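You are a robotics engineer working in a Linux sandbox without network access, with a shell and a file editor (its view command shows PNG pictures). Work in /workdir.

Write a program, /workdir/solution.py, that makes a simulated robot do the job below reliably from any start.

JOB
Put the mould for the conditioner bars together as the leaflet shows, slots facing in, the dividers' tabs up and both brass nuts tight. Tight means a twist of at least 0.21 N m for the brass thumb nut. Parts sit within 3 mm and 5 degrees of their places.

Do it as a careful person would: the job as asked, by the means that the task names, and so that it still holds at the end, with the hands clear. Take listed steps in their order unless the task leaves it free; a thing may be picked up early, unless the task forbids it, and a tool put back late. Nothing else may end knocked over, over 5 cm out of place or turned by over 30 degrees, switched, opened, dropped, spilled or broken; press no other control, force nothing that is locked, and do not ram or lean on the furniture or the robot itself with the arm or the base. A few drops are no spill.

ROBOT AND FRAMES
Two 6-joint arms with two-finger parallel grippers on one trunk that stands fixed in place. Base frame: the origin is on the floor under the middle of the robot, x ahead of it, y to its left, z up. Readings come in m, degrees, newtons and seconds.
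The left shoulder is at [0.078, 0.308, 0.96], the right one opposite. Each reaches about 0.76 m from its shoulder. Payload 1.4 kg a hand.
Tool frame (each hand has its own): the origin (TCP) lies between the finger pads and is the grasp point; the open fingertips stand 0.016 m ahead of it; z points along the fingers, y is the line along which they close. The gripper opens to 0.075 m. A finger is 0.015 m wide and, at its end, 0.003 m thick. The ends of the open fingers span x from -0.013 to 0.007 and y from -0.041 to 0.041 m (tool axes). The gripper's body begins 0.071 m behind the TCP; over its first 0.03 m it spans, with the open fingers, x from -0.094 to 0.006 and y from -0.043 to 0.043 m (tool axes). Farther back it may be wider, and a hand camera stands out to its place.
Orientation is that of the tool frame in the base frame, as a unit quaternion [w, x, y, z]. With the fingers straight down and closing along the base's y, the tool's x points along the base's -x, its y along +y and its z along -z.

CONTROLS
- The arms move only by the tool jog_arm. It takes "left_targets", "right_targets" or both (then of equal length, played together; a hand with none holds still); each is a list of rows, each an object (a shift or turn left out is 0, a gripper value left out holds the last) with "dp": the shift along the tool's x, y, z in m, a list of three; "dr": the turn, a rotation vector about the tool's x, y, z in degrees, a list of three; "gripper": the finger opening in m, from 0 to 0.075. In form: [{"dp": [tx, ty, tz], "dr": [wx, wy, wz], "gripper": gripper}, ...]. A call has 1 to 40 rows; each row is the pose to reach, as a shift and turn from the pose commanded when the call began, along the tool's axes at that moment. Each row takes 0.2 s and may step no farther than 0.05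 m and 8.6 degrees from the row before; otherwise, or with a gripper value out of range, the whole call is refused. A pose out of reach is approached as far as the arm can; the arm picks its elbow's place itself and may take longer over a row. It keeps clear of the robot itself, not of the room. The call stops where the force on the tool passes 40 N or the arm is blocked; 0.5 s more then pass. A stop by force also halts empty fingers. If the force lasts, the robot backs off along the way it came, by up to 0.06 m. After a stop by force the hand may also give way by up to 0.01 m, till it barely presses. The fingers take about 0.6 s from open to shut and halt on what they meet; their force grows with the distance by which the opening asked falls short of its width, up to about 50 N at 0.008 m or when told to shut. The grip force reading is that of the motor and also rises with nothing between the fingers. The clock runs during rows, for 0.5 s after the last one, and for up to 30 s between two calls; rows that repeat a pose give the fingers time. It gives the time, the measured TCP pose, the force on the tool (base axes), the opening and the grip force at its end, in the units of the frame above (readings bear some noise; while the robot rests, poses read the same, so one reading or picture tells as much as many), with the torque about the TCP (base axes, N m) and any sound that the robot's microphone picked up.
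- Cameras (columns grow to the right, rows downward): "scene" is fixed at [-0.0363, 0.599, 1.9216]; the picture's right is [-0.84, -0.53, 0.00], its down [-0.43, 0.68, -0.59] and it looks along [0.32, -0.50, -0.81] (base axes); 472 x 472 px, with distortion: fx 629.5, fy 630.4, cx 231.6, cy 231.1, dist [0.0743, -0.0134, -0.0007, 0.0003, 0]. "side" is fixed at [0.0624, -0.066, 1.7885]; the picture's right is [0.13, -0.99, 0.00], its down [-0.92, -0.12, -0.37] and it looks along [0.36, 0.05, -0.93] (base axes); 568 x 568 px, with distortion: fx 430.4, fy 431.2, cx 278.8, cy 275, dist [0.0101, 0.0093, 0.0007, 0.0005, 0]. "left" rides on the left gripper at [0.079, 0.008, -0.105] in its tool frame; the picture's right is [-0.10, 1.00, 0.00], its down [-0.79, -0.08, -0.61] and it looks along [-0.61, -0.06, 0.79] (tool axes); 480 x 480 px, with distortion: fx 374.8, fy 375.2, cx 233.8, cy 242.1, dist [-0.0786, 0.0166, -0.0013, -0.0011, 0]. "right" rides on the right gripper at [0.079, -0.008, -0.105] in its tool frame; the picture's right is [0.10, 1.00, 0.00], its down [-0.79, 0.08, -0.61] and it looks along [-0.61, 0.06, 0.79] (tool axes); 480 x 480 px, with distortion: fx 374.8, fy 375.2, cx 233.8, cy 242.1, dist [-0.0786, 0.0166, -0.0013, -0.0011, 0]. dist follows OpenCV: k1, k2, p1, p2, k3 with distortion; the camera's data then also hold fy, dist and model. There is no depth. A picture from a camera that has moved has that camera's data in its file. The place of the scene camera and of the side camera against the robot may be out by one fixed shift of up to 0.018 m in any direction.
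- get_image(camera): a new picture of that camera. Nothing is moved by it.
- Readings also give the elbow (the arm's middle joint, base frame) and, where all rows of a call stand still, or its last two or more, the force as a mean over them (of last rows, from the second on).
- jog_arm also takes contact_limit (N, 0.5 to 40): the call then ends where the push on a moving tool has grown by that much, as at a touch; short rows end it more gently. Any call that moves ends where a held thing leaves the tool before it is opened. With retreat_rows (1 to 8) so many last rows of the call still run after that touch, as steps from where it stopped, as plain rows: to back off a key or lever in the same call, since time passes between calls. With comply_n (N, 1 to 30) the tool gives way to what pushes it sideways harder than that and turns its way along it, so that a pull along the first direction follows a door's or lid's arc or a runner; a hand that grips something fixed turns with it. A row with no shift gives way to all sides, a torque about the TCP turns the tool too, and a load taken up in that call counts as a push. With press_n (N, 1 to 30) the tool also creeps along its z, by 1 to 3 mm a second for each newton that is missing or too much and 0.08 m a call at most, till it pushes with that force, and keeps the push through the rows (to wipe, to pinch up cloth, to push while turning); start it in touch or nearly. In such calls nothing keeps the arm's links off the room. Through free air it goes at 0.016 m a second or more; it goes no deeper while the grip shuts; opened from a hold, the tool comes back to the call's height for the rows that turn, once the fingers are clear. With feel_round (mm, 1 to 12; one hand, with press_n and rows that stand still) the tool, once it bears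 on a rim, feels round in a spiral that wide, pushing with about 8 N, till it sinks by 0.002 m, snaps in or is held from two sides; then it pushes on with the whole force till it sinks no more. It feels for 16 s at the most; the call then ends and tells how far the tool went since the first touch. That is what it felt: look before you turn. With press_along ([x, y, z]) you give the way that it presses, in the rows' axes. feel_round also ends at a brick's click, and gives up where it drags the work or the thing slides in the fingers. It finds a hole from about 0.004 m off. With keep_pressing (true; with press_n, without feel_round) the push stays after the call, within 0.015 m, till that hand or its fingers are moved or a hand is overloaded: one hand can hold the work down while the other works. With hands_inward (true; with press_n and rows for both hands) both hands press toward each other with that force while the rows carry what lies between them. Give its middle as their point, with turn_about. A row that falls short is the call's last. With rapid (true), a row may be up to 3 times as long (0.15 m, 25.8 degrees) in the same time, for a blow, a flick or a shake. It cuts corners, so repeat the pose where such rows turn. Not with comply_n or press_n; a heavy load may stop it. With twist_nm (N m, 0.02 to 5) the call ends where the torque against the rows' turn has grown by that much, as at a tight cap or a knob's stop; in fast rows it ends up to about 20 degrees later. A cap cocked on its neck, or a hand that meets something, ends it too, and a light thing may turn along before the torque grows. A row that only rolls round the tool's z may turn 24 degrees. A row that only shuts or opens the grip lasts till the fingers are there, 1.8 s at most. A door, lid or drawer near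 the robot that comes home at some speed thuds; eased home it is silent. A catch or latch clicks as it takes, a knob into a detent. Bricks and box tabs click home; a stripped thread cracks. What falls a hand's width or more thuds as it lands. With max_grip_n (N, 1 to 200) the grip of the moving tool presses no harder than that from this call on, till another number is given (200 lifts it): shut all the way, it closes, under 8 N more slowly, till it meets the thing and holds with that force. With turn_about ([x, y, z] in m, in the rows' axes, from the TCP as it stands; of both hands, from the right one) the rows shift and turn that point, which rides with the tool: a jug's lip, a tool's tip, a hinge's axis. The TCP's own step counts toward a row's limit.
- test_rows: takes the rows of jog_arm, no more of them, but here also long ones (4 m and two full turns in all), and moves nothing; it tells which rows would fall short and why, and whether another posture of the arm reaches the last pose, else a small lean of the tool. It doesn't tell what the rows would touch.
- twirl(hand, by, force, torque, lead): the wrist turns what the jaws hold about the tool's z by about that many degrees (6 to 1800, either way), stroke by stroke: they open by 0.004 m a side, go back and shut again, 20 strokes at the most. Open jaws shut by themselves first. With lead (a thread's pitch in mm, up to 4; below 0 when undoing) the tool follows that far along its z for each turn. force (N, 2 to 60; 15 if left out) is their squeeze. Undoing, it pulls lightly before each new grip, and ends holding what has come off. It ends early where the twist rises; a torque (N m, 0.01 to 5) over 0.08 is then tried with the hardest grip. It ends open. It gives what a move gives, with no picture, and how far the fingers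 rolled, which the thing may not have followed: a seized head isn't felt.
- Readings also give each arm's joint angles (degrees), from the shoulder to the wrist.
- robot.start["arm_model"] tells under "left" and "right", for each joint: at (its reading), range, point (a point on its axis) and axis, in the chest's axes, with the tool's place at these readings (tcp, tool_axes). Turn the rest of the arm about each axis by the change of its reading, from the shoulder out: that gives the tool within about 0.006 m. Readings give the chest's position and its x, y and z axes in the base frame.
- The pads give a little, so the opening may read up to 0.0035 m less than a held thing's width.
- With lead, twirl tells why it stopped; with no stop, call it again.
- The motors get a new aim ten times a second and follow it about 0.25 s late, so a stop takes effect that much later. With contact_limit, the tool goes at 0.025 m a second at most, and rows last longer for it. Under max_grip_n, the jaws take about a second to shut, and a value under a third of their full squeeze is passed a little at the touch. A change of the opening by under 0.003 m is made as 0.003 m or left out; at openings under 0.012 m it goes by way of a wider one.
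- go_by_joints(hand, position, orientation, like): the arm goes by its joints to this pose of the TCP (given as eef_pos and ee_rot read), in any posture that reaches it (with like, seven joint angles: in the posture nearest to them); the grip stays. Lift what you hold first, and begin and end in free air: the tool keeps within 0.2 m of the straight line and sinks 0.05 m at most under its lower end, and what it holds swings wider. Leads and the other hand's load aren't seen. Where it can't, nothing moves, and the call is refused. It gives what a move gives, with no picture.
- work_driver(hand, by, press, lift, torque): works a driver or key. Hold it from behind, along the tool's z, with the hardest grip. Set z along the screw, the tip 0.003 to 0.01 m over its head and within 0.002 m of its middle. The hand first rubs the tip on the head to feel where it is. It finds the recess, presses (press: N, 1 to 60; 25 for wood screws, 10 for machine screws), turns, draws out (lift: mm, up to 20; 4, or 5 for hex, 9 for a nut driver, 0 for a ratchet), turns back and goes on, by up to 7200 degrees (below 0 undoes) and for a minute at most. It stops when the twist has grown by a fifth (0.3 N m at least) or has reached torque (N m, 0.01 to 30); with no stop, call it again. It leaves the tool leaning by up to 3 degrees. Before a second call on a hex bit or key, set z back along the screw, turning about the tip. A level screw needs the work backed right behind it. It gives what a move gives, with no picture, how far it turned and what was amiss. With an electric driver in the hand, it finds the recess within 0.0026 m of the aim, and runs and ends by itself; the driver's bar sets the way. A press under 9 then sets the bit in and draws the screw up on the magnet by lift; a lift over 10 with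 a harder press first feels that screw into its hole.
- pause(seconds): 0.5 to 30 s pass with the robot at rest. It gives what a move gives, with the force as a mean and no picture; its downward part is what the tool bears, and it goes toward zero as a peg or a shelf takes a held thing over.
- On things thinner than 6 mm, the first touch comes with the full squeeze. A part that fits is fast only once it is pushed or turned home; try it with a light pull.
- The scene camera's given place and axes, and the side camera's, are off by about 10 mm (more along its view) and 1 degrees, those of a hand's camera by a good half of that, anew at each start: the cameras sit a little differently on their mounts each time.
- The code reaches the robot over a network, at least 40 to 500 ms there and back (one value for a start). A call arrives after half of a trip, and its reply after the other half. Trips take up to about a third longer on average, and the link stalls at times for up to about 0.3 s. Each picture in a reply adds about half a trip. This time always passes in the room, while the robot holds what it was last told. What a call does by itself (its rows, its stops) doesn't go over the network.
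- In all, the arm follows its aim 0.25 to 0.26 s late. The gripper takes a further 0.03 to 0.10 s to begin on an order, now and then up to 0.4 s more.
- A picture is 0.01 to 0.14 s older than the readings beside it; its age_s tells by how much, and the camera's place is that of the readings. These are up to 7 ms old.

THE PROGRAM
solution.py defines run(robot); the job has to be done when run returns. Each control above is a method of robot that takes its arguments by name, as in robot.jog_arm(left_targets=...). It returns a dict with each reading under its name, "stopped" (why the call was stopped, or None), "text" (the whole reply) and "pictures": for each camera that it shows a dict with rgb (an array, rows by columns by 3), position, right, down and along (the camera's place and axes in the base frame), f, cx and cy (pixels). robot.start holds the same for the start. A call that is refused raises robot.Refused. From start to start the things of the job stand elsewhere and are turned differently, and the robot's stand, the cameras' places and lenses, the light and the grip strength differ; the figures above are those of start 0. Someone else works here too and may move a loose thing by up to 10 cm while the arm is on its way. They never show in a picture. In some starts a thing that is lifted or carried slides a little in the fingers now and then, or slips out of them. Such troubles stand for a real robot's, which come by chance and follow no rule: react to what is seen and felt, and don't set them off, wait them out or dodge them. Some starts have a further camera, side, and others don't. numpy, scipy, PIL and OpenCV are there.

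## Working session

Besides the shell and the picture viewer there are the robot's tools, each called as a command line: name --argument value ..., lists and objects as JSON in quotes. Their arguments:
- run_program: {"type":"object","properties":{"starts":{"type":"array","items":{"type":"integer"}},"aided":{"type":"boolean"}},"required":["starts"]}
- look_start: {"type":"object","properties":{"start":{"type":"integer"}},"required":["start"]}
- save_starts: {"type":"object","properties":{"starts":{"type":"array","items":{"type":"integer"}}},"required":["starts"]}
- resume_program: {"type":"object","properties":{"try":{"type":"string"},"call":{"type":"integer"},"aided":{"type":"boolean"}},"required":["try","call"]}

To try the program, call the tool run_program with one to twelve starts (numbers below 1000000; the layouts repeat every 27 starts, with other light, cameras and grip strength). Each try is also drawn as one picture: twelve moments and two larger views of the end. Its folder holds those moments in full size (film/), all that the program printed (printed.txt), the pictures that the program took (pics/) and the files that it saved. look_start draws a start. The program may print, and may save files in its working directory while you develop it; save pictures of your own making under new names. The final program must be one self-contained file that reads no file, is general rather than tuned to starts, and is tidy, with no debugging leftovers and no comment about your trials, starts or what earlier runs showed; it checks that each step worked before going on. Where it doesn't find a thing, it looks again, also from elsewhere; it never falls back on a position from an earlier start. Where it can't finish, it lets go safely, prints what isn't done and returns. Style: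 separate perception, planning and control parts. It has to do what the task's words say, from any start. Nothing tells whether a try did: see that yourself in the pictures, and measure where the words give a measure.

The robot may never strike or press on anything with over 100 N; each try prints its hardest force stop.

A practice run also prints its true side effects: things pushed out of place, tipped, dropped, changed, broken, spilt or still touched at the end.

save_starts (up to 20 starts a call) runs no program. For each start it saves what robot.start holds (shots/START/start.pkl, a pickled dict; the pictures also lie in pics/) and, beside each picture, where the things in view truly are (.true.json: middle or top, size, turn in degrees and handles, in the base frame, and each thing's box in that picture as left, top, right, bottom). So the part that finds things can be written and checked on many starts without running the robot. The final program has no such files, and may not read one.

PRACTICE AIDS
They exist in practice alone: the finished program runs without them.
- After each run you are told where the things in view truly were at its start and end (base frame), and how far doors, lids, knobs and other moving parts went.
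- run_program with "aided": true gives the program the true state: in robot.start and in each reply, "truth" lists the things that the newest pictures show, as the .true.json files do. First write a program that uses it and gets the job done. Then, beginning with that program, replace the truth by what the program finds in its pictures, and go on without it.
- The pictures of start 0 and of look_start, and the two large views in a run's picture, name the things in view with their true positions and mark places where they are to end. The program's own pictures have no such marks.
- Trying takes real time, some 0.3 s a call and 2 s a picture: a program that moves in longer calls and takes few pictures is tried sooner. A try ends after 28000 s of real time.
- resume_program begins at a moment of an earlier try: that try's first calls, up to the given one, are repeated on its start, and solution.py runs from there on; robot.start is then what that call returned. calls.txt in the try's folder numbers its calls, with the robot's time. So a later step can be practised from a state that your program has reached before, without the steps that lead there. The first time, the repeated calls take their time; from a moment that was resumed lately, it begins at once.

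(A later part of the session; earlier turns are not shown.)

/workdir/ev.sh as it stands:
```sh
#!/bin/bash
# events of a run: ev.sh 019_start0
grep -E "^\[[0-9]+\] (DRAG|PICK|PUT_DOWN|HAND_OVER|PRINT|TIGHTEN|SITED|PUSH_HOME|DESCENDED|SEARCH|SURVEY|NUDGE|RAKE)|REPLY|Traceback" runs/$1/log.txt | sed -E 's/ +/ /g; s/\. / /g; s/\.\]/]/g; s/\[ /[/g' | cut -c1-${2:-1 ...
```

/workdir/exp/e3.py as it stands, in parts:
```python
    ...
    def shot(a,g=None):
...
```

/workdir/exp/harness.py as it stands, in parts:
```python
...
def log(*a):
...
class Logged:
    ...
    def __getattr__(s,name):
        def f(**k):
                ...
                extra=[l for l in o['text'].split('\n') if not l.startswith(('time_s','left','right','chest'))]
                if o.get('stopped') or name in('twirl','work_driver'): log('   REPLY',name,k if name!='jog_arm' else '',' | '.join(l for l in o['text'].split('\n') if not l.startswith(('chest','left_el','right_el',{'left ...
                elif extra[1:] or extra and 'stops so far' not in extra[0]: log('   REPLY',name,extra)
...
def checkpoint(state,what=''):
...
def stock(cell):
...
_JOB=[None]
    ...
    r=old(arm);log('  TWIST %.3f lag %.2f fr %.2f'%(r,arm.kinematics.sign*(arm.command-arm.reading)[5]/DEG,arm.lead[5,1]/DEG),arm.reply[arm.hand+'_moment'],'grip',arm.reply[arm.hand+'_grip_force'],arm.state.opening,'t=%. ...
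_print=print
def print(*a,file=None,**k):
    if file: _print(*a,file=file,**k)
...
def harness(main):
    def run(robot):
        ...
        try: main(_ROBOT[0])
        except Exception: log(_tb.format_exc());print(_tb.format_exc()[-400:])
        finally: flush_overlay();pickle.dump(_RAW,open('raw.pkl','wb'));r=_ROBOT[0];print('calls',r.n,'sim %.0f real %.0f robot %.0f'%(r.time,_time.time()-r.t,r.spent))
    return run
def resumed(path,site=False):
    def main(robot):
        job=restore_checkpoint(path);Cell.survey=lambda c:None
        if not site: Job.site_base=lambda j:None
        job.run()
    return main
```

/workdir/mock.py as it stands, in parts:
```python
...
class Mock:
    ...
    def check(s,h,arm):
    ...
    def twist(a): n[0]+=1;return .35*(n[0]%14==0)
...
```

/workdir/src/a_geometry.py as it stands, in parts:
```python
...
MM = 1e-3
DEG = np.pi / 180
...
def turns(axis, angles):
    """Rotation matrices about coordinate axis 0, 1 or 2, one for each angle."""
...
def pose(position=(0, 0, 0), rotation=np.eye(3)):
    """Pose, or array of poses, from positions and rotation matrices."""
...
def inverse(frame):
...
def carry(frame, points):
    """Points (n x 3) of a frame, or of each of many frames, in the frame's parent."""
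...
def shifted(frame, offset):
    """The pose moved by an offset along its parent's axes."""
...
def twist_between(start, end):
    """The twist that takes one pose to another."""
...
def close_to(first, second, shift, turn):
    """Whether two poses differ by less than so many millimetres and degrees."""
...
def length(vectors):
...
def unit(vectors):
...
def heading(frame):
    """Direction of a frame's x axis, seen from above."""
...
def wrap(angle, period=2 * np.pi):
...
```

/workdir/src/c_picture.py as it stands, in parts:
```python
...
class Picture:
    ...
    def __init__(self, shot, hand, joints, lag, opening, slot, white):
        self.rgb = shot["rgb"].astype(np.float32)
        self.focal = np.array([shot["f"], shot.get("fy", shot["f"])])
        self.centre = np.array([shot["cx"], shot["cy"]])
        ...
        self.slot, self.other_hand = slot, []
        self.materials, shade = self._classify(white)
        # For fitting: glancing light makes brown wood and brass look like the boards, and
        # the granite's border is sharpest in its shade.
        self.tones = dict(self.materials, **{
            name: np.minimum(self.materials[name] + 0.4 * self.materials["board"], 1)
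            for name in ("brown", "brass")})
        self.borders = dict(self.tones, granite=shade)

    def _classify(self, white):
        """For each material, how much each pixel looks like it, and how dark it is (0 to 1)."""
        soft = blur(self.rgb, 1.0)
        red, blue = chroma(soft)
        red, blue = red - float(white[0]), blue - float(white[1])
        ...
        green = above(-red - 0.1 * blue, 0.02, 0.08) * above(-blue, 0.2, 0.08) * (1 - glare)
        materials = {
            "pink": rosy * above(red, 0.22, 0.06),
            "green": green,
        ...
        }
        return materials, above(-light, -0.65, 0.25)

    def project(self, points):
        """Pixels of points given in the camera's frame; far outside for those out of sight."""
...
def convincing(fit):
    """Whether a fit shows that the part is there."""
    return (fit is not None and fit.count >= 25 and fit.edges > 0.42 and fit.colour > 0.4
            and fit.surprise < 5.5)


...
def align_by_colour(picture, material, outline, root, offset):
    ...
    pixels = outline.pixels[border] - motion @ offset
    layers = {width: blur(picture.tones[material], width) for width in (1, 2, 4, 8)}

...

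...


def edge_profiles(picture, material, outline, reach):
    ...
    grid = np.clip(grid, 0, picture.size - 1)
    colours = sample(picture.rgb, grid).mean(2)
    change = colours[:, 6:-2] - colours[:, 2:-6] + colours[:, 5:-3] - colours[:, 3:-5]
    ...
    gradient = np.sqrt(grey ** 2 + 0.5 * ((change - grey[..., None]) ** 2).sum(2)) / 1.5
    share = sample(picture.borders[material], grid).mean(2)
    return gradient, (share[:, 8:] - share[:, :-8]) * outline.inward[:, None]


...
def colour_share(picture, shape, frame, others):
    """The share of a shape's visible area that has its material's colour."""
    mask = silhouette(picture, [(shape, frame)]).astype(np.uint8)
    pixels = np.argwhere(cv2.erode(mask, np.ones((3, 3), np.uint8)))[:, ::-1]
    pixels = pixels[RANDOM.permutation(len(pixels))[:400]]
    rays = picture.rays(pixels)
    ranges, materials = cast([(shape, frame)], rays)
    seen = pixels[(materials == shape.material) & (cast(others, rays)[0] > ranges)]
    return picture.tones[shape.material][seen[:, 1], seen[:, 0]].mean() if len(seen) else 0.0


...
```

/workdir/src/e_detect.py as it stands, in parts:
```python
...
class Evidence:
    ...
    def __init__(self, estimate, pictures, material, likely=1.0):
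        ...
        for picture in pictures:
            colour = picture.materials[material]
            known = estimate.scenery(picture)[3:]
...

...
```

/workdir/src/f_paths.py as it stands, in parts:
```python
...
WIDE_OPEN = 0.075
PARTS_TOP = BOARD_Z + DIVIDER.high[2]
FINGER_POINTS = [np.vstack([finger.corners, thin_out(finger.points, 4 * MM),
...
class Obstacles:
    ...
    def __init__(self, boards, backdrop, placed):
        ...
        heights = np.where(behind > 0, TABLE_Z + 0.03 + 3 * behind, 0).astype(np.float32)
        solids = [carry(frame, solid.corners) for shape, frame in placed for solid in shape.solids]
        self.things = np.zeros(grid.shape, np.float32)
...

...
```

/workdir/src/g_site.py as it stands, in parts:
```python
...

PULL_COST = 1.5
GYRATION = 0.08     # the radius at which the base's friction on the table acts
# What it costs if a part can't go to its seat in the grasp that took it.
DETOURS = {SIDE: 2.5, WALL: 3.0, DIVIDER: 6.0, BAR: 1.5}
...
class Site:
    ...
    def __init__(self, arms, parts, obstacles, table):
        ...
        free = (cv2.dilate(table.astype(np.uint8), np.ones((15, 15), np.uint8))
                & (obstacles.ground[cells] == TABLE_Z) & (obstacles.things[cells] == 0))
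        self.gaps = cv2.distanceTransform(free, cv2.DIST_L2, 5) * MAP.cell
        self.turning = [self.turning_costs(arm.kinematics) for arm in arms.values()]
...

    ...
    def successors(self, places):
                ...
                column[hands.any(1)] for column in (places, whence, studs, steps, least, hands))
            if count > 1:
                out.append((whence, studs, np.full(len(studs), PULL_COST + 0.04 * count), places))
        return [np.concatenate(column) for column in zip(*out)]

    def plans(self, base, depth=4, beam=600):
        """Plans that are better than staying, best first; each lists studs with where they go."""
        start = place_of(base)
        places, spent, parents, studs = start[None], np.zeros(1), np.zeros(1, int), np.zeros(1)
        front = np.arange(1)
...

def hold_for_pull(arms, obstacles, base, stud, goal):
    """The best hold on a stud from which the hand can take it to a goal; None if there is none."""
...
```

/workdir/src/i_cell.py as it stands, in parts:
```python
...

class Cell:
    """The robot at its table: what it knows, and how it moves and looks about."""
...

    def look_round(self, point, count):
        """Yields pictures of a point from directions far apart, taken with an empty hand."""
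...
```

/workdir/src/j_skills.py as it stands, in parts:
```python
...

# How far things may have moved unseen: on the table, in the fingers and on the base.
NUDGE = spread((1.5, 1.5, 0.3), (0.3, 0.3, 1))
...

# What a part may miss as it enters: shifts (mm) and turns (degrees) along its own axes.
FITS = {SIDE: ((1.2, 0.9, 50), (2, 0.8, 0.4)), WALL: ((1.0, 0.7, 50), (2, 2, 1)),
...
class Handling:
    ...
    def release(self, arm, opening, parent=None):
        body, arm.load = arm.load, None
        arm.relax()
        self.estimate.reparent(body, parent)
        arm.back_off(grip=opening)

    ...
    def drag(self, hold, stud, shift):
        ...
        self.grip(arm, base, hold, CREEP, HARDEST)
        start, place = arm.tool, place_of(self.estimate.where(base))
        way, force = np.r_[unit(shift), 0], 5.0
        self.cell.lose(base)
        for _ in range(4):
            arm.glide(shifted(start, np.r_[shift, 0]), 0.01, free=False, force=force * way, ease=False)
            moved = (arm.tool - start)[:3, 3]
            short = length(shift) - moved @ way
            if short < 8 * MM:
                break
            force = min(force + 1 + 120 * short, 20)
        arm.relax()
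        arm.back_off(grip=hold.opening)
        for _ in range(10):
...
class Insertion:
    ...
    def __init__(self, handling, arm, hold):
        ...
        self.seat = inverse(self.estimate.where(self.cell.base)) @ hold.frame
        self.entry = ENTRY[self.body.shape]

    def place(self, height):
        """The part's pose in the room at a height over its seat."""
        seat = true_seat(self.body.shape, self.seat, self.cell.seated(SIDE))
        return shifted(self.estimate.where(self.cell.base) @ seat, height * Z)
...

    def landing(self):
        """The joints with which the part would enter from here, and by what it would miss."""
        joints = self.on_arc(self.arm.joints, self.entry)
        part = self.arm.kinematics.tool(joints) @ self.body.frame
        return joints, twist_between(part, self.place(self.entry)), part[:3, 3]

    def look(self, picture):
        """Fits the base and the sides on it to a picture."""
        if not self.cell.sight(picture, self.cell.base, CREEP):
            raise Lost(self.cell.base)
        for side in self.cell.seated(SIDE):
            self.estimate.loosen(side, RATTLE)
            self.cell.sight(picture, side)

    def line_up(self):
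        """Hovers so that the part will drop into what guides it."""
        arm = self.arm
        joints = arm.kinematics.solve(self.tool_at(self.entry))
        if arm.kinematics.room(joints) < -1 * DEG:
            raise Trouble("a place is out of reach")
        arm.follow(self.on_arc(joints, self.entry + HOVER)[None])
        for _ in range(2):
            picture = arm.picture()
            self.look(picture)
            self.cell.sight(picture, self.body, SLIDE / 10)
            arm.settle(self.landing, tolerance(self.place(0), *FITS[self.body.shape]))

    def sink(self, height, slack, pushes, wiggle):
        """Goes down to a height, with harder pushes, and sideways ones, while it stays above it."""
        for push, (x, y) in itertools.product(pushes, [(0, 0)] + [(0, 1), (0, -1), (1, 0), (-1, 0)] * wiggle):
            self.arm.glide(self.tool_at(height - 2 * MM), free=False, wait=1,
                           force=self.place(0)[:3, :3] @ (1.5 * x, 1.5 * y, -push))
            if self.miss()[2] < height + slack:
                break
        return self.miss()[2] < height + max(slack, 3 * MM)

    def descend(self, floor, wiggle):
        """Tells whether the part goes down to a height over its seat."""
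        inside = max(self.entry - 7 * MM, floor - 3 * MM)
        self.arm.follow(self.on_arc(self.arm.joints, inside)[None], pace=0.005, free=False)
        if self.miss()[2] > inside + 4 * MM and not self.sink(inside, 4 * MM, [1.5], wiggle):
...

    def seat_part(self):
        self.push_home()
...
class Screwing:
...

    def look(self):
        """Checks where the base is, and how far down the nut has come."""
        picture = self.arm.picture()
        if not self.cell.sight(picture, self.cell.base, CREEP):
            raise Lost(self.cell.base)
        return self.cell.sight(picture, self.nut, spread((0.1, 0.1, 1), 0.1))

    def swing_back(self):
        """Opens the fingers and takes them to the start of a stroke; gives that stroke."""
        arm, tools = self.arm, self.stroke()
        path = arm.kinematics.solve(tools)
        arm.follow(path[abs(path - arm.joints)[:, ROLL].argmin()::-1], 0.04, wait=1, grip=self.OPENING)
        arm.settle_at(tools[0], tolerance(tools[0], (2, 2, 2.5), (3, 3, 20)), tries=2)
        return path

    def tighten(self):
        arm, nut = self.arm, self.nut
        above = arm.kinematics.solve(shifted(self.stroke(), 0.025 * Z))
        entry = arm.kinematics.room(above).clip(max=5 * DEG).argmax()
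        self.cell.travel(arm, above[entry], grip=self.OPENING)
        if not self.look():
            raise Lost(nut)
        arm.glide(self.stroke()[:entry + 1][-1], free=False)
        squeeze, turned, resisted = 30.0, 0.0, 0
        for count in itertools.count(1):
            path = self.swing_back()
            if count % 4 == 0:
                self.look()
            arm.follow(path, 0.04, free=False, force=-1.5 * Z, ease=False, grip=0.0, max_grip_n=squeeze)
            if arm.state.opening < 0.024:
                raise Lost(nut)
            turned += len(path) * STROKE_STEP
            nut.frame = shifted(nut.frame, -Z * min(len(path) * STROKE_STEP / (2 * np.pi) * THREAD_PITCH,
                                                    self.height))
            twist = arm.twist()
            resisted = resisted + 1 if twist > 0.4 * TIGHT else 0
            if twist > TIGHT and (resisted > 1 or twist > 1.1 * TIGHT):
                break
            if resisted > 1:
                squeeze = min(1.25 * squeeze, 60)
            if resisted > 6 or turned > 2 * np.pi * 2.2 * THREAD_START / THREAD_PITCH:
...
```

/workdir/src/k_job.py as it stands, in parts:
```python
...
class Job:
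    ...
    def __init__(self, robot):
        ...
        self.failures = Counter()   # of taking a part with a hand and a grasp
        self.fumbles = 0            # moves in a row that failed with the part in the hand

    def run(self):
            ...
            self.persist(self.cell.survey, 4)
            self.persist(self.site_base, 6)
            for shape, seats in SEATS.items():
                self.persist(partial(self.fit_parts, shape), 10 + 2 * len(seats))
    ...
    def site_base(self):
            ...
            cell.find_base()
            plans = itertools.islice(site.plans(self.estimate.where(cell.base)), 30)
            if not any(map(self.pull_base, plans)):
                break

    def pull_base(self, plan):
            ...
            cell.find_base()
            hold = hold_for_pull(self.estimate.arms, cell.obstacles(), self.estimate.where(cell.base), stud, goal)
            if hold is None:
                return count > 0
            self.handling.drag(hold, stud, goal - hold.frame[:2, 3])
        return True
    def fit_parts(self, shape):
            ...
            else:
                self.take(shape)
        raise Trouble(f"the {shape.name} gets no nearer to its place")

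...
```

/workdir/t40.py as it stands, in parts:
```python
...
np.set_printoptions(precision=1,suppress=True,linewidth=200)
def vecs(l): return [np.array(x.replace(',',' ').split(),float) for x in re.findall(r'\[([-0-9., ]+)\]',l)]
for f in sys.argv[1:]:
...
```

View /workdir/runs/019_start1/film.png

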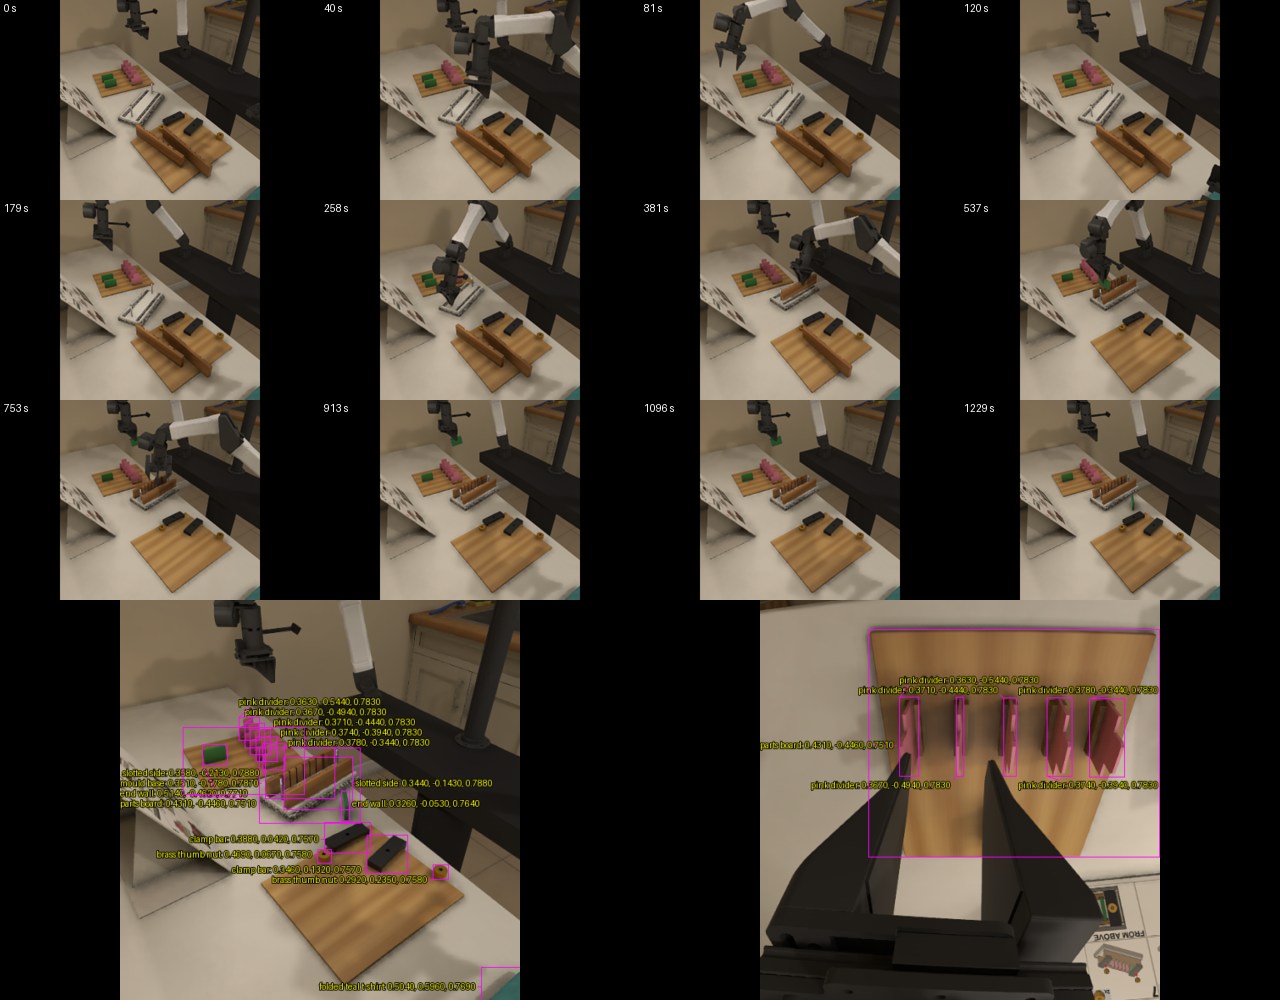

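```bash
cd /workdir; cat lib.py mock.py | head -120; cat > t41.py <<'E'
from lib import *
import re,glob
np.set_printoptions(precision=1,suppress=True,linewidth=200)
def vecs(l): return [np.array(x.replace(',',' ').split(),float) for x in re.findall(r'\[([-0-9., ]+)\]',l)]
D=[]
for f in sorted(glob.glob('runs/019_*/log.txt')):
    prev=None
    for l in open(f):
        if '] DRAG ' in l or 'SITED' in l:
            p=vecs(l)[-1]*(MM,MM,DEG)
            if prev: D.append((prev[0],prev[1],p,prev[2]))
            prev=(p,int(re.search(r'stud (-?1)',l).group(1)),vecs(l)[-2]) if 'DRAG' in l else None
import lib
for g in (.08,.1,.12,.13,.14,.16):
    pulled.__globals__['GYRATION']=g;e=[]
    for p,s,q,by in D:
        s=np.array(s);d=q[:2]+stud_offsets(q,s)-p[:2]-stud_offsets(p,s);r=p
        for _ in range(10): r=pulled(r,s,d/10)
        e.append((wrap(r[2]-q[2])*np.sign(wrap(q[2]-p[2]))/DEG,length(d/MM-by)))
    e=np.array(e);print(g,e[:,0].mean().round(1),e[:,0].std().round(1),abs(e[:,0]).max().round(1))
print(len(D),e[:,1])
E
python3 t41.py
```

```text
import glob,pickle,sys,time,json
import os;os.environ["OMP_NUM_THREADS"]=os.environ["OPENBLAS_NUM_THREADS"]="1"
for _f in sorted(glob.glob('/workdir/src/*.py')): exec(compile(open(_f).read(),_f,'exec'))
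sys.path.insert(0,'/workdir/exp')
from mont import mont
np.set_printoptions(precision=2,suppress=True,linewidth=170)
# dry run without physics or pictures: the estimate is the truth. usage: mock.py <ckpt or 008-start> ...
from sv import *
import lib,types
G=vars(lib);exec(compile(open('/workdir/exp/harness.py').read(),'harness','exec'),G);globals().update({k:v for k,v in G.items() if k not in('__name__','print')})
class Mock:
    class Refused(Exception): pass
    def __init__(s,q):
        s.q=q;s.c={h:q[h].copy() for h in HANDS};s.w=dict(left=.075,right=.075);s.t=0;s.K={h:Kinematics(h) for h in HANDS};s.width=0;s.job=None;s.fast=False;s.hits={};s.start=s.reply()
    def reply(s):
        o=dict(stopped=None,text='time_s',time_s=s.t)
        for h in HANDS:o.update({h+'_joint angles':np.insert(s.q[h]/DEG,2,0),h+'_eef_pos':s.K[h].tool(s.q[h])[:3,3],h+'_grip_width':s.w[h],h+'_moment':[0,0,0],h+'_contact_force':[0,0,0],h+'_grip_force':0})
        return o
    def pause(s,seconds): s.t+=seconds;return s.reply()
    def go_by_joints(s,hand,position,orientation,like): s.c[hand]=np.delete(like,2)*DEG;s.t+=1;return s.reply()
    def jog_arm(s,**k):
        h='left' if 'left_targets' in k else 'right';K=s.K[h];T0=K.tool(s.c[h]);last=T0;arm=s.job.cell.arms[h];rows=k[h+'_targets'];assert 0<len(rows)<=40
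        for r in rows:
            T=T0@pose(r['dp'],rot(np.array(r['dr'])*DEG));d=twist_between(last,T);assert length(d[:3])<.05 and length(d[3:])<8.6*DEG and 0<=r['gripper']<=.075;last=T
            c=K.solve(T)
            if K.room(c)<-9*DEG: log('MOCK out of reach',c/DEG)
            s.c[h]=c;e=c-s.q[h]-arm.offset(c);f=arm.lead[:,1]*0+FRICTION
            q=s.q[h]+np.sign(e)*(abs(e)-f).clip(0);s.t+=.2
            if s.contact is not None:
                # forces are taken up by what is touched
                q=s.q[h]+np.sign(e-s.contact)*(abs(e-s.contact)-f).clip(0)
            if not(s.fast and K.tool(q)[2,3]>K.tool(s.q[h])[2,3]+1e-3): s.q[h]=q
            s.w[h]=r['gripper'] if r['gripper']>0 else s.w[h] if arm.load else s.width
            s.check(h,arm)
        s.t+=.8;return s.reply()
    contact=None
    def check(s,h,arm):
        cell=s.job.cell;E=cell.estimate;st=arm.state;T=arm.kinematics.tool(s.q[h]+E.joint_errors(h,s.q[h],st.lag,st.noise))
        P=carry(T,hand_points(st.eye,s.w[h],True));L=carry(T@arm.load.frame,thin_out(arm.load.shape.points,.008)) if arm.load else P[:0]
        def hit(n,d):
            if d<-2.5*MM and d<s.hits.get((n,_ROBOT[0].n),0)-1e-3: s.hits[n,_ROBOT[0].n]=d;log('MOCK HIT',n,'%.1f'%(d/MM))
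        for nm,Q in(('hand',P),('load',L)):
            if not len(Q): continue
            hit(nm+'/ground',(Q[:,2]-np.where(cell.finder.boards[MAP.index(Q)],BOARD_Z,TABLE_Z)).min()+1*MM)
            for sh,F in cell.placed(arm.load or s.target,other(h)):
                l=carry(inverse(F),Q);l=l[length(l-sh.centre)<sh.radius]
                if len(l) and not(nm=='load' and sh is BASE and arm.load.shape in(BAR,NUT)):hit(nm+'/'+sh.name,sh.depth(l).min()+(1*MM if nm=='load' else 0))
    target=None
def patch(M):
    Arm.picture=lambda a:a.hand
    Cell.sight=lambda c,p,b,d=None:True
    Finder.refine=lambda f,b,p:p
    Cell.search=lambda c,s:(_ for _ in()).throw(Trouble('mock search'))
    Cell.survey=lambda c:None
    @after(Handling,'close_in')
    def _(old,s,arm,b,hold,f):
        M[0].width=hold.grasp.width-.5*MM;M[0].target=b if hold.lean or b.shape is BASE else None;return old(s,arm,b,hold,f)
    @after(Arm,'follow')
    def _(old,arm,path,*a,force=0*Z,**k):
        m=M[0];m.fast=force[2]>0
        if k.get('max_grip_n'):m.width=.027
        if force.any():m.contact=arm.offset(arm.reading,force)-arm.offset(arm.reading)
        try:return old(arm,path,*a,force=0*Z,**k) if not m.__setattr__('contact',None) else 0
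        finally:m.fast=False
    n=[0]
    def twist(a): n[0]+=1;return .35*(n[0]%14==0)
    Arm.twist=twist
    @after(Screwing,'look')
    def _(old,s):
        if n[0]%14==0 and n[0] and s.height<7*MM:s.nut.frame=s.nut.seat
        return True
    G['checkpoint']=lambda *a:None
def job_from(src,M):
    if src.isdigit():
        f=f'v/job{src}.pkl'
        if not os.path.exists(f):
            m=Mock({h:polar_posture(Kinematics(h),*PARKING) for h in HANDS});_ROBOT[0]=Logged(m);job=Job(_ROBOT[0]);c=job.cell
            E,P=load(int(src),c.estimate);c.base=c.finder.find_base(P);c.finder.map_boards(P);c.take_stock(P)
            for a in c.arms.values():a.read(m.start)
            with open(f,'wb') as o:G['_P'](o).dump(job)
        src=f
    _ROBOT[0]=Logged(types.SimpleNamespace(start={},Refused=Mock.Refused));job=G['_U'](open(src,'rb')).load()
    M[0]=m=Mock({h:a.reading.copy() for h,a in job.cell.arms.items()});m.job=job;_ROBOT[0].r=m
    for h,a in job.cell.arms.items():m.c[h]=a.command.copy();m.w[h]=a.state.opening
    return job
if __name__=='__main__':
    M=[None];os.makedirs('v/mock',exist_ok=True);_LOG[0]=open('/dev/null','w')
    for src in sys.argv[1:]: job_from(src,M)
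    patch(M)
    for src in sys.argv[1:]:
        name=src.split('start')[-1].split('/')[0];_LOG[0]=open(f'v/mock/{name}.txt','w');job=job_from(src,M);t=time.time();stock(job.cell)
        try:job.run()
        except Exception: import traceback;_print(traceback.format_exc()[-700:])
        txt=open(f'v/mock/{name}.txt').read()
        _print(name,'sim %.0f cpu %.0f'%(M[0].t,time.time()-t),{k:txt.count('] '+k+' ') for k in('DRAG','PICK','PUT_DOWN','HAND_OVER','TROUBLE','MOCK')},flush=True)
0.08 6.6 5.3 18.6
0.1 3.0 3.4 12.8
0.12 -0.0 2.5 8.2
0.13 -1.3 2.6 6.5
0.14 -2.5 2.8 8.4
0.16 -4.5 3.5 13.0
28 [15.5 17.3 11.6 14.7  7.5 31.6 12.2 10.2  5.9 19.7 17.6 14.1 13.5 11.  17.7 13.  18.7 17.2 15.4 28.9 15.7 19.4 29.6 10.2 24.8  5.3 33.7 32.2]
```

```bash
cd /workdir; cp -r src v/src_019; python3 - <<'E'
import re
def sub(f,a,b,n=1):
    s=open(f).read();assert s.count(a)>=1,(f,a);open(f,'w').write(s.replace(a,b) if n==0 else s.replace(a,b,n))
f='src/c_picture.py'
sub(f,'''        self.rgb = shot["rgb"].astype(np.float32)
''','''        self.rgb = np.asarray(shot["rgb"], np.uint8)
''')
sub(f,'''        self.materials, shade = self._classify(white)
        # For fitting: glancing light makes brown wood and brass look like the boards, and
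        # the granite's border is sharpest in its shade.
        self.tones = dict(self.materials, **{
            name: np.minimum(self.materials[name] + 0.4 * self.materials["board"], 1)
            for name in ("brown", "brass")})
        self.borders = dict(self.tones, granite=shade)

    def _classify(self, white):
        """For each material, how much each pixel looks like it, and how dark it is (0 to 1)."""
        soft = blur(self.rgb, 1.0)
''','''        self.layers = {name: (255 * layer).astype(np.uint8) for name, layer in self._classify(white).items()}

    def material(self, name):
        """How much each pixel looks like a material, from 0 to 1."""
        return self.layers[name] / np.float32(255)

    def tone(self, name):
        """The same, allowing that glancing light makes brown wood and brass look like the boards."""
        if name in ("brown", "brass"):
            return np.minimum(self.material(name) + 0.4 * self.material("board"), 1)
        return self.material(name)

    def _classify(self, white):
        soft = blur(self.rgb.astype(np.float32), 1.0)
''')
sub(f,'''        materials = {
''','''        return {
''')
sub(f,'''        }
        return materials, above(-light, -0.65, 0.25)
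''','''            "shade": above(-light, -0.65, 0.25),
        }
''')
sub(f,'''    layers = {width: blur(picture.tones[material], width) for width in (1, 2, 4, 8)}''','''    layers = {width: blur(picture.tone(material), width) for width in (1, 2, 4, 8)}''')
sub(f,'''    colours = sample(picture.rgb, grid).mean(2)''','''    colours = sample(picture.rgb.astype(np.float32), grid).mean(2)''')
sub(f,'''    share = sample(picture.borders[material], grid).mean(2)''','''    share = sample(picture.tone("shade" if material == "granite" else material), grid).mean(2)''')
sub(f,'''    """The share of a shape's visible area that has its material's colour."""''','''    """The share of a shape's visible area that has its material's colour.

    Where little of that material is in sight, the share tends to one half.
    """''')
sub(f,'''    seen = pixels[(materials == shape.material) & (cast(others, rays)[0] > ranges)]
    return picture.tones[shape.material][seen[:, 1], seen[:, 0]].mean() if len(seen) else 0.0
''','''    visible = cast(others, rays)[0] > ranges
    seen = pixels[visible & (materials == shape.material)]
    padding = max(0.1 * visible.sum() - len(seen), 1e-3)
    return (picture.tone(shape.material)[seen[:, 1], seen[:, 0]].sum() + padding / 2) / (len(seen) + padding)
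''')
sub(f,'''    return (fit is not None and fit.count >= 25 and fit.edges > 0.42 and fit.colour > 0.4
            and fit.surprise < 5.5)''','''    return (fit is not None and fit.count >= 25 and fit.edges > 0.42 and fit.surprise < 5.5
            and fit.colour > (0.25 if fit.edges > 0.7 else 0.4))''')
sub('src/e_detect.py','picture.materials[material]','picture.material(material)')
E
grep -n "\.materials\|\.tones\|\.borders\|\.rgb" src/*.py *.py exp/harness.py | grep -v "^t[0-9]\|^solution" | cut -c1-140; sed -n 1,40p sv.py; cat t6.py | head -30
```

```text
src/c_picture.py:42:        self.rgb = np.asarray(shot["rgb"], np.uint8)
src/c_picture.py:46:        self.size = np.array(self.rgb.shape[1::-1])
src/c_picture.py:62:        soft = blur(self.rgb.astype(np.float32), 1.0)
src/c_picture.py:277:    colours = sample(picture.rgb.astype(np.float32), grid).mean(2)
ck.py:10:    im=(255*(pic.rgb[...,::-1]/255)**.75).astype('u1');im=cv2.resize(im,None,fx=scale,fy=scale,interpolation=cv2.INTER_CUBIC)
dev.py:3:    im=(255*(pic.rgb[...,::-1]/255)**g).astype('u1');im=cv2.resize(im,None,fx=scale,fy=scale,interpolation=cv2.INTER_CUBIC)
dev.py:19:    m=p.materials
exp/harness.py:54:    im=(255*(pic.rgb[...,::-1]/255)**.75).astype('u1');im=cv2.resize(im,None,fx=scale,fy=scale,interpolation=cv2.INTER_CUB
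exp/harness.py:63:        with open('ov/%03d.pkl'%n,'wb') as f:_P(f).dump((dict(f=pic.focal[0],fy=pic.focal[1],cx=pic.centre[0],cy=pic.centr
from dev import *
SS=[3,5,8,10,12,13,14,17,18,20,25,26]
def truths(s):
    return [t for t in json.load(open(f'shots/{s}/pics/000_scene.true.json'))['things'] if t['name'] in NAMES]
def load(s,E=None,fingers=True):
    M,PP=pickle.load(open(f'runs/008_start{s}/x.pkl','rb'));E=E or Estimate();P=[]
    for p in PP:
        h=p[0];E.note_joints(h,p[5]);E.arms[h].lag=p[3];E.arms[h].opening=p[1];P.append(E.add_picture(h,p[4]['pictures'][h]))
        if fingers and sum(q.hand==h for q in P) in(1,2,5,9):
            f=E.fit_fingers(P[-1])
            if f.edges>.7:E.accept(P[-1],None,f)
    return E,P
def report(E,T,full=False):
    used=set();bad=0;out=[]
    for b in E.bodies:
        F=E.where(b);c=carry(F,b.shape.centre[None])[0];ts=[t for t in T if NAMES[t['name']] is b.shape]
        if not ts: continue
        t=min(ts,key=lambda t:length(c-t['centre']));used.add(id(t));d=(c-t['centre'])/MM;tilt=np.arccos(F[2,2])/DEG
        dy=wrap(heading(F)-heading(truth_pose(t)[1]),np.pi)/DEG*(b.shape is not NUT);out.append(d)
        if full or b.shape is BASE or length(d-out[0])>7 or abs(tilt-t['tilt'])>8 or abs(dy)>4 or getattr(b,'merit',1)<.45: print('  %-9s m%.2f'%(b.shape.name,getattr(b,'merit',0)),d.round(1),'yaw %.1f'%dy,'tilt %.0f/%d'%(tilt,t['tilt']))
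    m=[(t['name'],t['centre'],t['tilt']) for t in T if id(t) not in used]
    if m:print('  missing',m)
    return np.array(out)
from sv import *
import io,contextlib
def one(s):
  o=io.StringIO()
  with contextlib.redirect_stdout(o):
    E,P=load(s);t0=time.time();F=Finder(E);F.find_base(P);F.map_boards(P);print('start',s,'base %.1f'%(time.time()-t0),end=' ')
    for sh,n in((SIDE,2),(WALL,2),(DIVIDER,5),(BAR,2),(NUT,2)):
        t0=time.time()
        F.find(sh,P,n)
        print(sh.name,'%.1f'%(time.time()-t0),end=' ')
    print();report(E,truths(s))
    cv2.imwrite(f'v/boards{s}.png',F.boards.astype('u1')*255)
  return o.getvalue()
if __name__=='__main__':
  from multiprocessing import Pool;cv2.setNumThreads(1)
  for o in Pool(2).map(one,list(map(int,sys.argv[1:])) or SS):print(o,end='')
```

```bash
cd /workdir; cat > ed.py <<'E'
def sub(f,a,b,n=1):
    f='/workdir/'+f;s=open(f).read();assert s.count(a)>=1,(f,a);open(f,'w').write(s.replace(a,b) if n==0 else s.replace(a,b,n))
def between(f,a,b,new):
    f='/workdir/'+f;s=open(f).read();i=s.index(a);j=s.index(b,i+1) if b else len(s);open(f,'w').write(s[:i]+new+s[j:])
E
python3 - <<'E'
from ed import *
f='src/i_cell.py'
sub(f,'''    def look_round(self''','''    def sight_mould(self, picture):
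        """Fits the base and the larger parts on it to a picture; tells whether any of them shows."""
        seen = self.sight(picture, self.base, CREEP)
        self.estimate.loosen(self.base, CREEP * (not seen))
        for part in self.seated(SIDE) + self.seated(BAR):
            self.estimate.loosen(part, RATTLE)
            seen |= self.sight(picture, part)
        return seen

    def look_round(self''')
sub(f,'''class Cell:''','''# How far things may have moved unseen: on the table, in the fingers, the base, and parts on it.
NUDGE = spread((1.5, 1.5, 0.3), (0.3, 0.3, 1))
SLIDE = spread((2.5, 0.3, 2.5), (0.6, 4, 0.6))
CREEP = spread((0.8, 0.8, 0.02), (0.01, 0.01, 0.3))
RATTLE = spread((0.3, 0.15, 0.02), (0.3, 0.02, 0.05))


class Cell:''')
f='src/j_skills.py'
between(f,'# How far things may have moved unseen','# What a part may miss','')
between(f,'''        start, place = arm.tool, place_of''','''        arm.relax()
        arm.back_off(grip=hold.opening)
        for _ in range(10)''','''        start, place = arm.tool, place_of(self.estimate.where(base))
        shift = np.r_[shift, 0]
        force = 5 * unit(shift)
        self.cell.lose(base)
        for _ in range(4):
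            arm.glide(shifted(start, shift), 0.01, free=False, force=force, ease=False)
            moved = (arm.tool - start)[:3, 3] * (1, 1, 0)
            if (shift - moved) @ unit(shift) < 8 * MM:
                break
            force = force + unit(shift) + 120 * (shift - moved)
            force *= min(1, 20 / length(force))
''')
between(f,'''    def landing(self):''','''    def seat_part(self):''','''    def landing(self):
        """The joints with which the part would enter from here, and by what it would miss."""
        joints = self.on_arc(self.arm.joints, self.entry)
        part = self.arm.kinematics.tool(joints) @ self.body.frame
        return joints, twist_between(part, shifted(self.place(self.entry), self.aside)), part[:3, 3]

    def look(self, picture):
        if not self.cell.sight_mould(picture):
            raise Lost(self.cell.base)

    def line_up(self):
        """Hovers so that the part will drop into what guides it."""
        arm = self.arm
        joints = arm.kinematics.solve(shifted(self.tool_at(self.entry), self.aside))
        if arm.kinematics.room(joints) < -1 * DEG:
            raise Trouble("a place is out of reach")
        arm.follow(self.on_arc(joints, self.entry + HOVER)[None])
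        for _ in range(2):
            picture = arm.picture()
            self.look(picture)
            self.cell.sight(picture, self.body, SLIDE / 10)
            arm.settle(self.landing, tolerance(self.place(0), *FITS[self.body.shape]))

    def press(self, height, force, aside=0 * Z):
        """Pushes the part toward a height over its seat; gives how far above that it stays."""
        self.arm.glide(shifted(self.tool_at(height - 2 * MM), aside), free=False, force=force)
        return self.miss()[2] - height

    def sink(self, height, slack, pushes, wiggle):
        """Goes down to a height, with harder pushes, and sideways ones, while it stays above it."""
        sideways = [(0, 3, -2), (0, -3, -2), (3, 0, -2), (-3, 0, -2), (0, 0, -pushes[-1])]
        for force in [(0, 0, -push) for push in pushes] + sideways * wiggle:
            if self.press(height, self.place(0)[:3, :3] @ force) < slack:
                break
        return self.miss()[2] < height + max(slack, 3 * MM)

    def slide_in(self):
        """Lowers a side with its near end on the base's rail, and slides it till that end drops."""
        outward = -unit(self.aside)
        if self.press(0, -1.5 * Z, self.aside) > 1.2 * MM:
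            for push in (2.5, 4.5, 6.5, -4.5, -6.5, 6.5):
                if self.press(0, push * outward - 1.5 * Z, np.sign(push) * MM * outward) < 2.5 * MM:
                    break
        return self.sink(0, 1.2 * MM, [3.5, 6], False)

    def descend(self, floor, wiggle):
        """Tells whether the part goes down to a height over its seat."""
        inside = max(self.entry - 7 * MM, floor - 3 * MM)
        self.arm.follow(self.on_arc(self.arm.joints, inside)[None], pace=0.005, free=False)
        if self.body.shape is SIDE:
            return self.slide_in()
        if self.miss()[2] > inside + 4 * MM and not self.sink(inside, 4 * MM, [1.5], wiggle):
            return False
        return self.sink(floor, 1.2 * MM, [1.5, 3.5, 6], wiggle)

    def push_home(self, floor=0.0, check=lambda: True):
        """Lines the part up and lowers it; while that fails it draws it out and tries again."""
        for attempt in range(3):
            self.look(self.handling.bring(self.arm, self.hold, self.entry + 0.022))
            self.line_up()
            if self.descend(floor, wiggle=attempt > 0) and check():
                return
            self.arm.glide(shifted(self.arm.tool, (self.entry + 0.02 - self.miss()[2]) * Z), free=False)
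        raise Trouble(f"the {self.body.shape.name} won't go into its place")

    def let_go(self, floor=0.0):
        """Opens the hand and looks whether the part sits in its seat; if not, it counts as loose."""
        cell, estimate, body = self.cell, self.estimate, self.body

        def in_place():
            frame = squared_up(body.shape, body.frame, seat[:3, 1])
            return length(carry(frame - seat, body.shape.corners)).max() < 4.5 * MM

        self.handling.release(self.arm, self.hold.opening, cell.base)
        seat = inverse(estimate.where(cell.base)) @ self.place(floor)
        estimate.assume(body, cell.base, seat, spread((0.8, 0.8, 2.5), (1, 1, 0.7)))
        for picture in itertools.chain([self.arm.picture()], cell.look_round(cell.centre(body), 2)):
            cell.sight_mould(picture)
            if cell.sight(picture, body, spread((0.5, 0.5, 1.5), 0.7)) and in_place():
                break
        else:
            if in_place():
                raise Lost(body, "isn't to be seen in its place")
            raise Trouble(f"the {body.shape.name} doesn't sit in its place")
        body.seat = self.seat
        if body.shape is SIDE:
            seat = pose(np.r_[body.frame[:2, 3], seat[2, 3]], turns(2, heading(body.frame)))
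        estimate.assume(body, cell.base, seat, spread((0.7, 0.4, 0.1), (0.7, 0.05, 0.2)))

''')
sub(f,'''        self.entry = ENTRY[self.body.shape]
''','''        self.entry = ENTRY[self.body.shape]
        along = hold.frame[:3, 0]
        inward = along * np.sign(along @ (arm.kinematics.origin - hold.frame[:3, 3]))
        self.aside = 1.5 * MM * inward * (self.body.shape is SIDE)
''')
between(f,'''    def look(self):
        """Checks where the base is''',None,'''    def look(self):
        """Checks where the mould is, and how far down the nut has come."""
        picture = self.arm.picture()
        mould = self.cell.sight_mould(picture)
        nut = self.cell.sight(picture, self.nut, spread((0.1, 0.1, 1), 0.1))
        if not (mould or nut):
            raise Lost(self.cell.base)
        return nut

    def swing_back(self):
        """Opens the fingers and takes them to the start of a stroke; gives that stroke."""
        arm, tools = self.arm, self.stroke()
        path = arm.kinematics.solve(tools)
        arm.follow(path[abs(path - arm.joints)[:, ROLL].argmin()::-1], 0.04, wait=1, grip=self.OPENING)
        if arm.settle_at(tools[0], tolerance(tools[0], (2, 2, 2.5), (3, 3, 20)), tries=5) > 2:
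            raise Trouble("the fingers don't get round the nut")
        return path

    def turn(self, path):
        """Shuts the fingers and makes a stroke, in shorter steps as the nut nears and meets its bar.

        Gives the highest twist; the stroke ends once that is enough, or the fingers slip.
        """
        arm, done, twists = self.arm, 1, []
        while done < len(path) and max(twists, default=0) < TIGHT and len(self.resisted(twists)) < 8:
            count = 2 if self.resisted(twists) else 10 if self.height < 3 * MM else len(path)
            step = path[done:done + count]
            arm.follow(step, 0.04, free=False, wait=1, force=-1.5 * Z, ease=False,
                       grip=None if twists else 0.0, max_grip_n=HARDEST)
            if arm.state.opening < 0.024:
                raise Lost(self.nut)
            done += count
            sunk = len(step) * STROKE_STEP / (2 * np.pi) * THREAD_PITCH
            self.nut.frame = shifted(self.nut.frame, -min(sunk, self.height) * Z)
            twists.append(arm.twist())
        return max(twists)

    @staticmethod
    def resisted(twists):
        return [twist for twist in twists if twist > 0.4 * TIGHT]

    def tighten(self):
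        """Turns the nut till it has met the torque in two grips, and is seen down on its bar."""
        arm, nut = self.arm, self.nut
        above = arm.kinematics.solve(shifted(self.stroke(), 0.025 * Z))
        entry = arm.kinematics.room(above).clip(max=5 * DEG).argmax()
        self.cell.travel(arm, above[entry], grip=self.OPENING)
        if not self.look():
            raise Lost(nut)
        arm.glide(self.stroke()[:entry + 1][-1], free=False)
        twists, most = [], 2 * 2 * np.pi * THREAD_START / THREAD_PITCH / (len(self.stroke()) * STROKE_STEP)
        while len(twists) < 2 or min(twists[-2:]) < 0.8 * TIGHT:
            if len(twists) > most or len(self.resisted(twists)) > 6:
                arm.back_off(grip=self.OPENING)
                raise Trouble("the nut doesn't come tight")
            path = self.swing_back()
            if len(twists) % 4 == 3:
                self.look()
            twists.append(self.turn(path))
        arm.relax()
        arm.back_off(grip=self.OPENING)
        self.estimate.loosen(nut, spread((0, 0, 3), 0))
        if not self.look() or self.height > 2.5 * MM:
            raise Trouble("the nut isn't seen down on its bar")
        nut.tight = True
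''')
f='src/f_paths.py'
sub(f,'''        solids = [carry(frame''','''        heights[0, abs(grid.points[0, :, 1]) < 0.38] = BEAM_TOP
        solids = [carry(frame''')
sub(f,'''PARTS_TOP =''','''BEAM_TOP = 0.93     # of the beam that bears the arms, along the near edge of the maps
PARTS_TOP =''')
f='src/g_site.py'
sub(f,'''PULL_COST = 1.5
GYRATION = 0.08     # the radius at which the base's friction on the table acts
''','''PULL_COST = 2.0
GYRATION = 0.125    # the radius at which friction, on the table and in the fingers, resists a turn
''')
sub(f,'''                & (obstacles.ground[cells] == TABLE_Z) & (obstacles.things[cells] == 0))''','''                & (obstacles.ground[cells] == TABLE_Z) & (obstacles.things[cells] == 0)
                & (MAP.points[..., 0] > 0.26))''')
sub(f,'''            if count > 1:
                out.append((whence, studs, np.full(len(studs), PULL_COST + 0.04 * count), places))''','''            if count > 2:
                squeeze = (1 - self.gap(places) / 0.035).clip(0)
                out.append((whence, studs, self.pull_cost + 0.04 * count + 2 * squeeze, places))''')
sub(f,'''    def plans(self, base, depth=4, beam=600):
        """Plans that are better than staying, best first; each lists studs with where they go."""
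        start = place_of(base)
''','''    def plans(self, base, pulls, depth=4, beam=600):
        """Plans that are better than staying, best first; each lists studs with where they go.

        The more pulls have been made, the more a further one has to gain.
        """
        start, self.pull_cost = place_of(base), PULL_COST * (1 + pulls / 3)
''')
between(f,'def hold_for_pull',None,'''def hold_for_pull(arms, obstacles, around, base, stud, goal):
    """The best hold on a stud from which the hand can pull it to a goal; None if there is none.

    around holds the obstacles but for the base. The arm must be able to aim beyond the goal.
    """
    frames = base @ pose(stud * STUD_X * MM * X, turns(2, np.arange(0, 180, 10) * DEG))
    shift = np.r_[goal - frames[0, :2, 3], 0]
    before = Holds(arms, obstacles, frames, GRASPS[BASE], TAKING[:1])
    after = Holds(arms, around, shifted(frames, shift + 0.03 * unit(shift)), GRASPS[BASE], LEAVING[:1])
    costs = before.costs + after.costs
    if np.isinf(costs.min()):
        return None
    return before.hold(*np.unravel_index(costs.argmin(), costs.shape))
''')
f='src/k_job.py'
sub(f,'''            self.persist(self.site_base, 6)
''','')
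sub(f,'''        self.fumbles = 0            # moves''','''        self.site, self.pulls = None, 0     # where the base was left to be worked on
        self.fumbles = 0            # moves''')
sub(f,'''site.plans(self.estimate.where(cell.base)), 30)
            if not any(map(self.pull_base, plans)):
                break
''','''site.plans(self.estimate.where(cell.base), self.pulls), 30)
            if not any(map(self.pull_base, plans)):
                break
        cell.find_base()
        self.site = self.estimate.where(cell.base)
''')
sub(f,'''            hold = hold_for_pull(self.estimate.arms, cell.obstacles(), self.estimate.where(cell.base), stud, goal)
            if hold is None:
                return count > 0
''','''            hold = hold_for_pull(self.estimate.arms, cell.obstacles(), cell.obstacles(cell.base),
                                 self.estimate.where(cell.base), stud, goal)
            if hold is None:
                return count > 0
            self.pulls += 1
''')
sub(f,'''            else:
                self.take(shape)''','''            elif self.site is None or not close_to(self.site, self.estimate.where(cell.base), 25, 12):
                self.site_base()
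            else:
                self.take(shape)''')
f='exp/harness.py'
sub(f,"if o.get('stopped') or name in","if o.get('stopped') or 'out of reach' in o['text'] or name in")
sub(f,"        if not site: Job.site_base=lambda j:None\n","")
sub(f,"Cell.survey=lambda c:None\n","Cell.survey=lambda c:None\n        if not hasattr(job,'site'): job.site,job.pulls=(None if site else job.cell.base.frame),0\n")
sub(f,'''_print=print
''','''class Enough(BaseException): pass
CAP=dict(time=2600,troubles=9,shape=None)
@after(Job,'fit_parts')
def _(old,job,shape):
    _JOB[0]=job;job.tries=getattr(job,'tries',Counter());job.tries[shape]+=1
    if shape is CAP['shape'] or sum(job.tries.values())-len(job.tries)>CAP['troubles']: raise Enough
    return old(job,shape)
@after(Job,'carrier')
def _(old,job):
    if _ROBOT[0].time>CAP['time']: raise Enough
    return old(job)
_print=print
''')
sub(f,"        except Exception: log(","        except Enough: print('CAPPED');stock(_JOB[0].cell);checkpoint(_JOB[0],'end')\n        except Exception: log(")
sub(f,"print('calls',r.n,","import resource;print('MB',resource.getrusage(0).ru_maxrss>>10,'calls',r.n,")
E
sed -i 's/| cut -c1-${2:-150}/| sed -E "s\/(REPLY jog_arm) time_s.*(stopped|out of reach)\/\\1 \\2\/" | cut -c1-${2:-150}/' ev.sh; cat ev.sh | tail -1 | cut -c100-; grep -n "traced(Insertion\|obstacles(self" exp/harness.py src/i_cell.py | cut -c1-100; time python3 t6.py 3 13 | cut -c1-150
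```

```text
URVEY|NUDGE|RAKE)|REPLY|Traceback" runs/$1/log.txt | sed -E 's/ +/ /g; s/\. / /g; s/\.\]/]/g; s/\[ /[/g' | sed -E "s/(REPLY jog_arm) time_s.*(stopped|out of reach)/\1 \2/" | cut -c1-${2:-150}
exp/harness.py:111:traced(Insertion,'push_home',lambda s,*a:s.body.shape.name+' '+hs(s.hold)+' seat 
exp/harness.py:112:traced(Insertion,'let_go')
src/i_cell.py:49:    def obstacles(self, without=None, hand=None):multiprocessing.pool.RemoteTraceback: 
"""
Traceback (most recent call last):
  File "/workdir/t6.py", line 6, in one
    E,P=load(s);t0=time.time();F=Finder(E);F.find_base(P);F.map_boards(P);print('start',s,'base %.1f'%(time.time()-t0),end=' ')
        ~~~~^^^
  File "/workdir/sv.py", line 8, in load
    h=p[0];E.note_joints(h,p[5]);E.arms[h].lag=p[3];E.arms[h].opening=p[1];P.append(E.add_picture(h,p[4]['pictures'][h]))
                                                                                    ~~~~~~~~~~~~~^^^^^^^^^^^^^^^^^^^^^^^
  File "/workdir/src/d_estimate.py", line 180, in add_picture
    if length(self.tool(other(hand))[:3, 3] - self.tool(hand)[:3, 3]) < 0.3:
              ~~~~~~~~~^^^^^^^^^^^^^
  File "/workdir/src/d_estimate.py", line 155, in tool
    return self._tool(hand)[0]
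           ~~~~~~~~~~^^^^^^
  File "/workdir/src/d_estimate.py", line 144, in _tool
    tool, axes, points = arm.kinematics.chain(joints + self.joint_errors(hand, joints, lag, noise))
                                                       ~~~~~~~~~~~~~~~~~^^^^^^^^^^^^^^^^^^^^^^^^^^
  File "/workdir/src/d_estimate.py", line 136, in joint_errors
    return (values[arm.offsets] + values[arm.flex] * arm.kinematics.gravity_torque(joints)
                                                     ~~~~~~~~~~~~~~~~~~~~~~~~~~~~~^^^^^^^^
  File "/workdir/src/b_shapes.py", line 268, in gravity_torque
    tool, axes, points = self.chain(q)
                         ~~~~~~~~~~^^^
  File "/workdir/src/b_shapes.py", line 230, in chain
    slew = turns(2, s * q[..., 0])
                        ~^^^^^^^^
TypeError: 'NoneType' object is not subscriptable
"""

The above exception was the direct cause of the following exception:

Traceback (most recent call last):
  File "/workdir/t6.py", line 16, in <module>
    for o in Pool(2).map(one,list(map(int,sys.argv[1:])) or SS):print(o,end='')
             ~~~~~~~~~~~^^^^^^^^^^^^^^^^^^^^^^^^^^^^^^^^^^^^^^^
TypeError: 'NoneType' object is not subscriptable

real	0m1.737s
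user	0m1.119s
sys	0m0.270s
```

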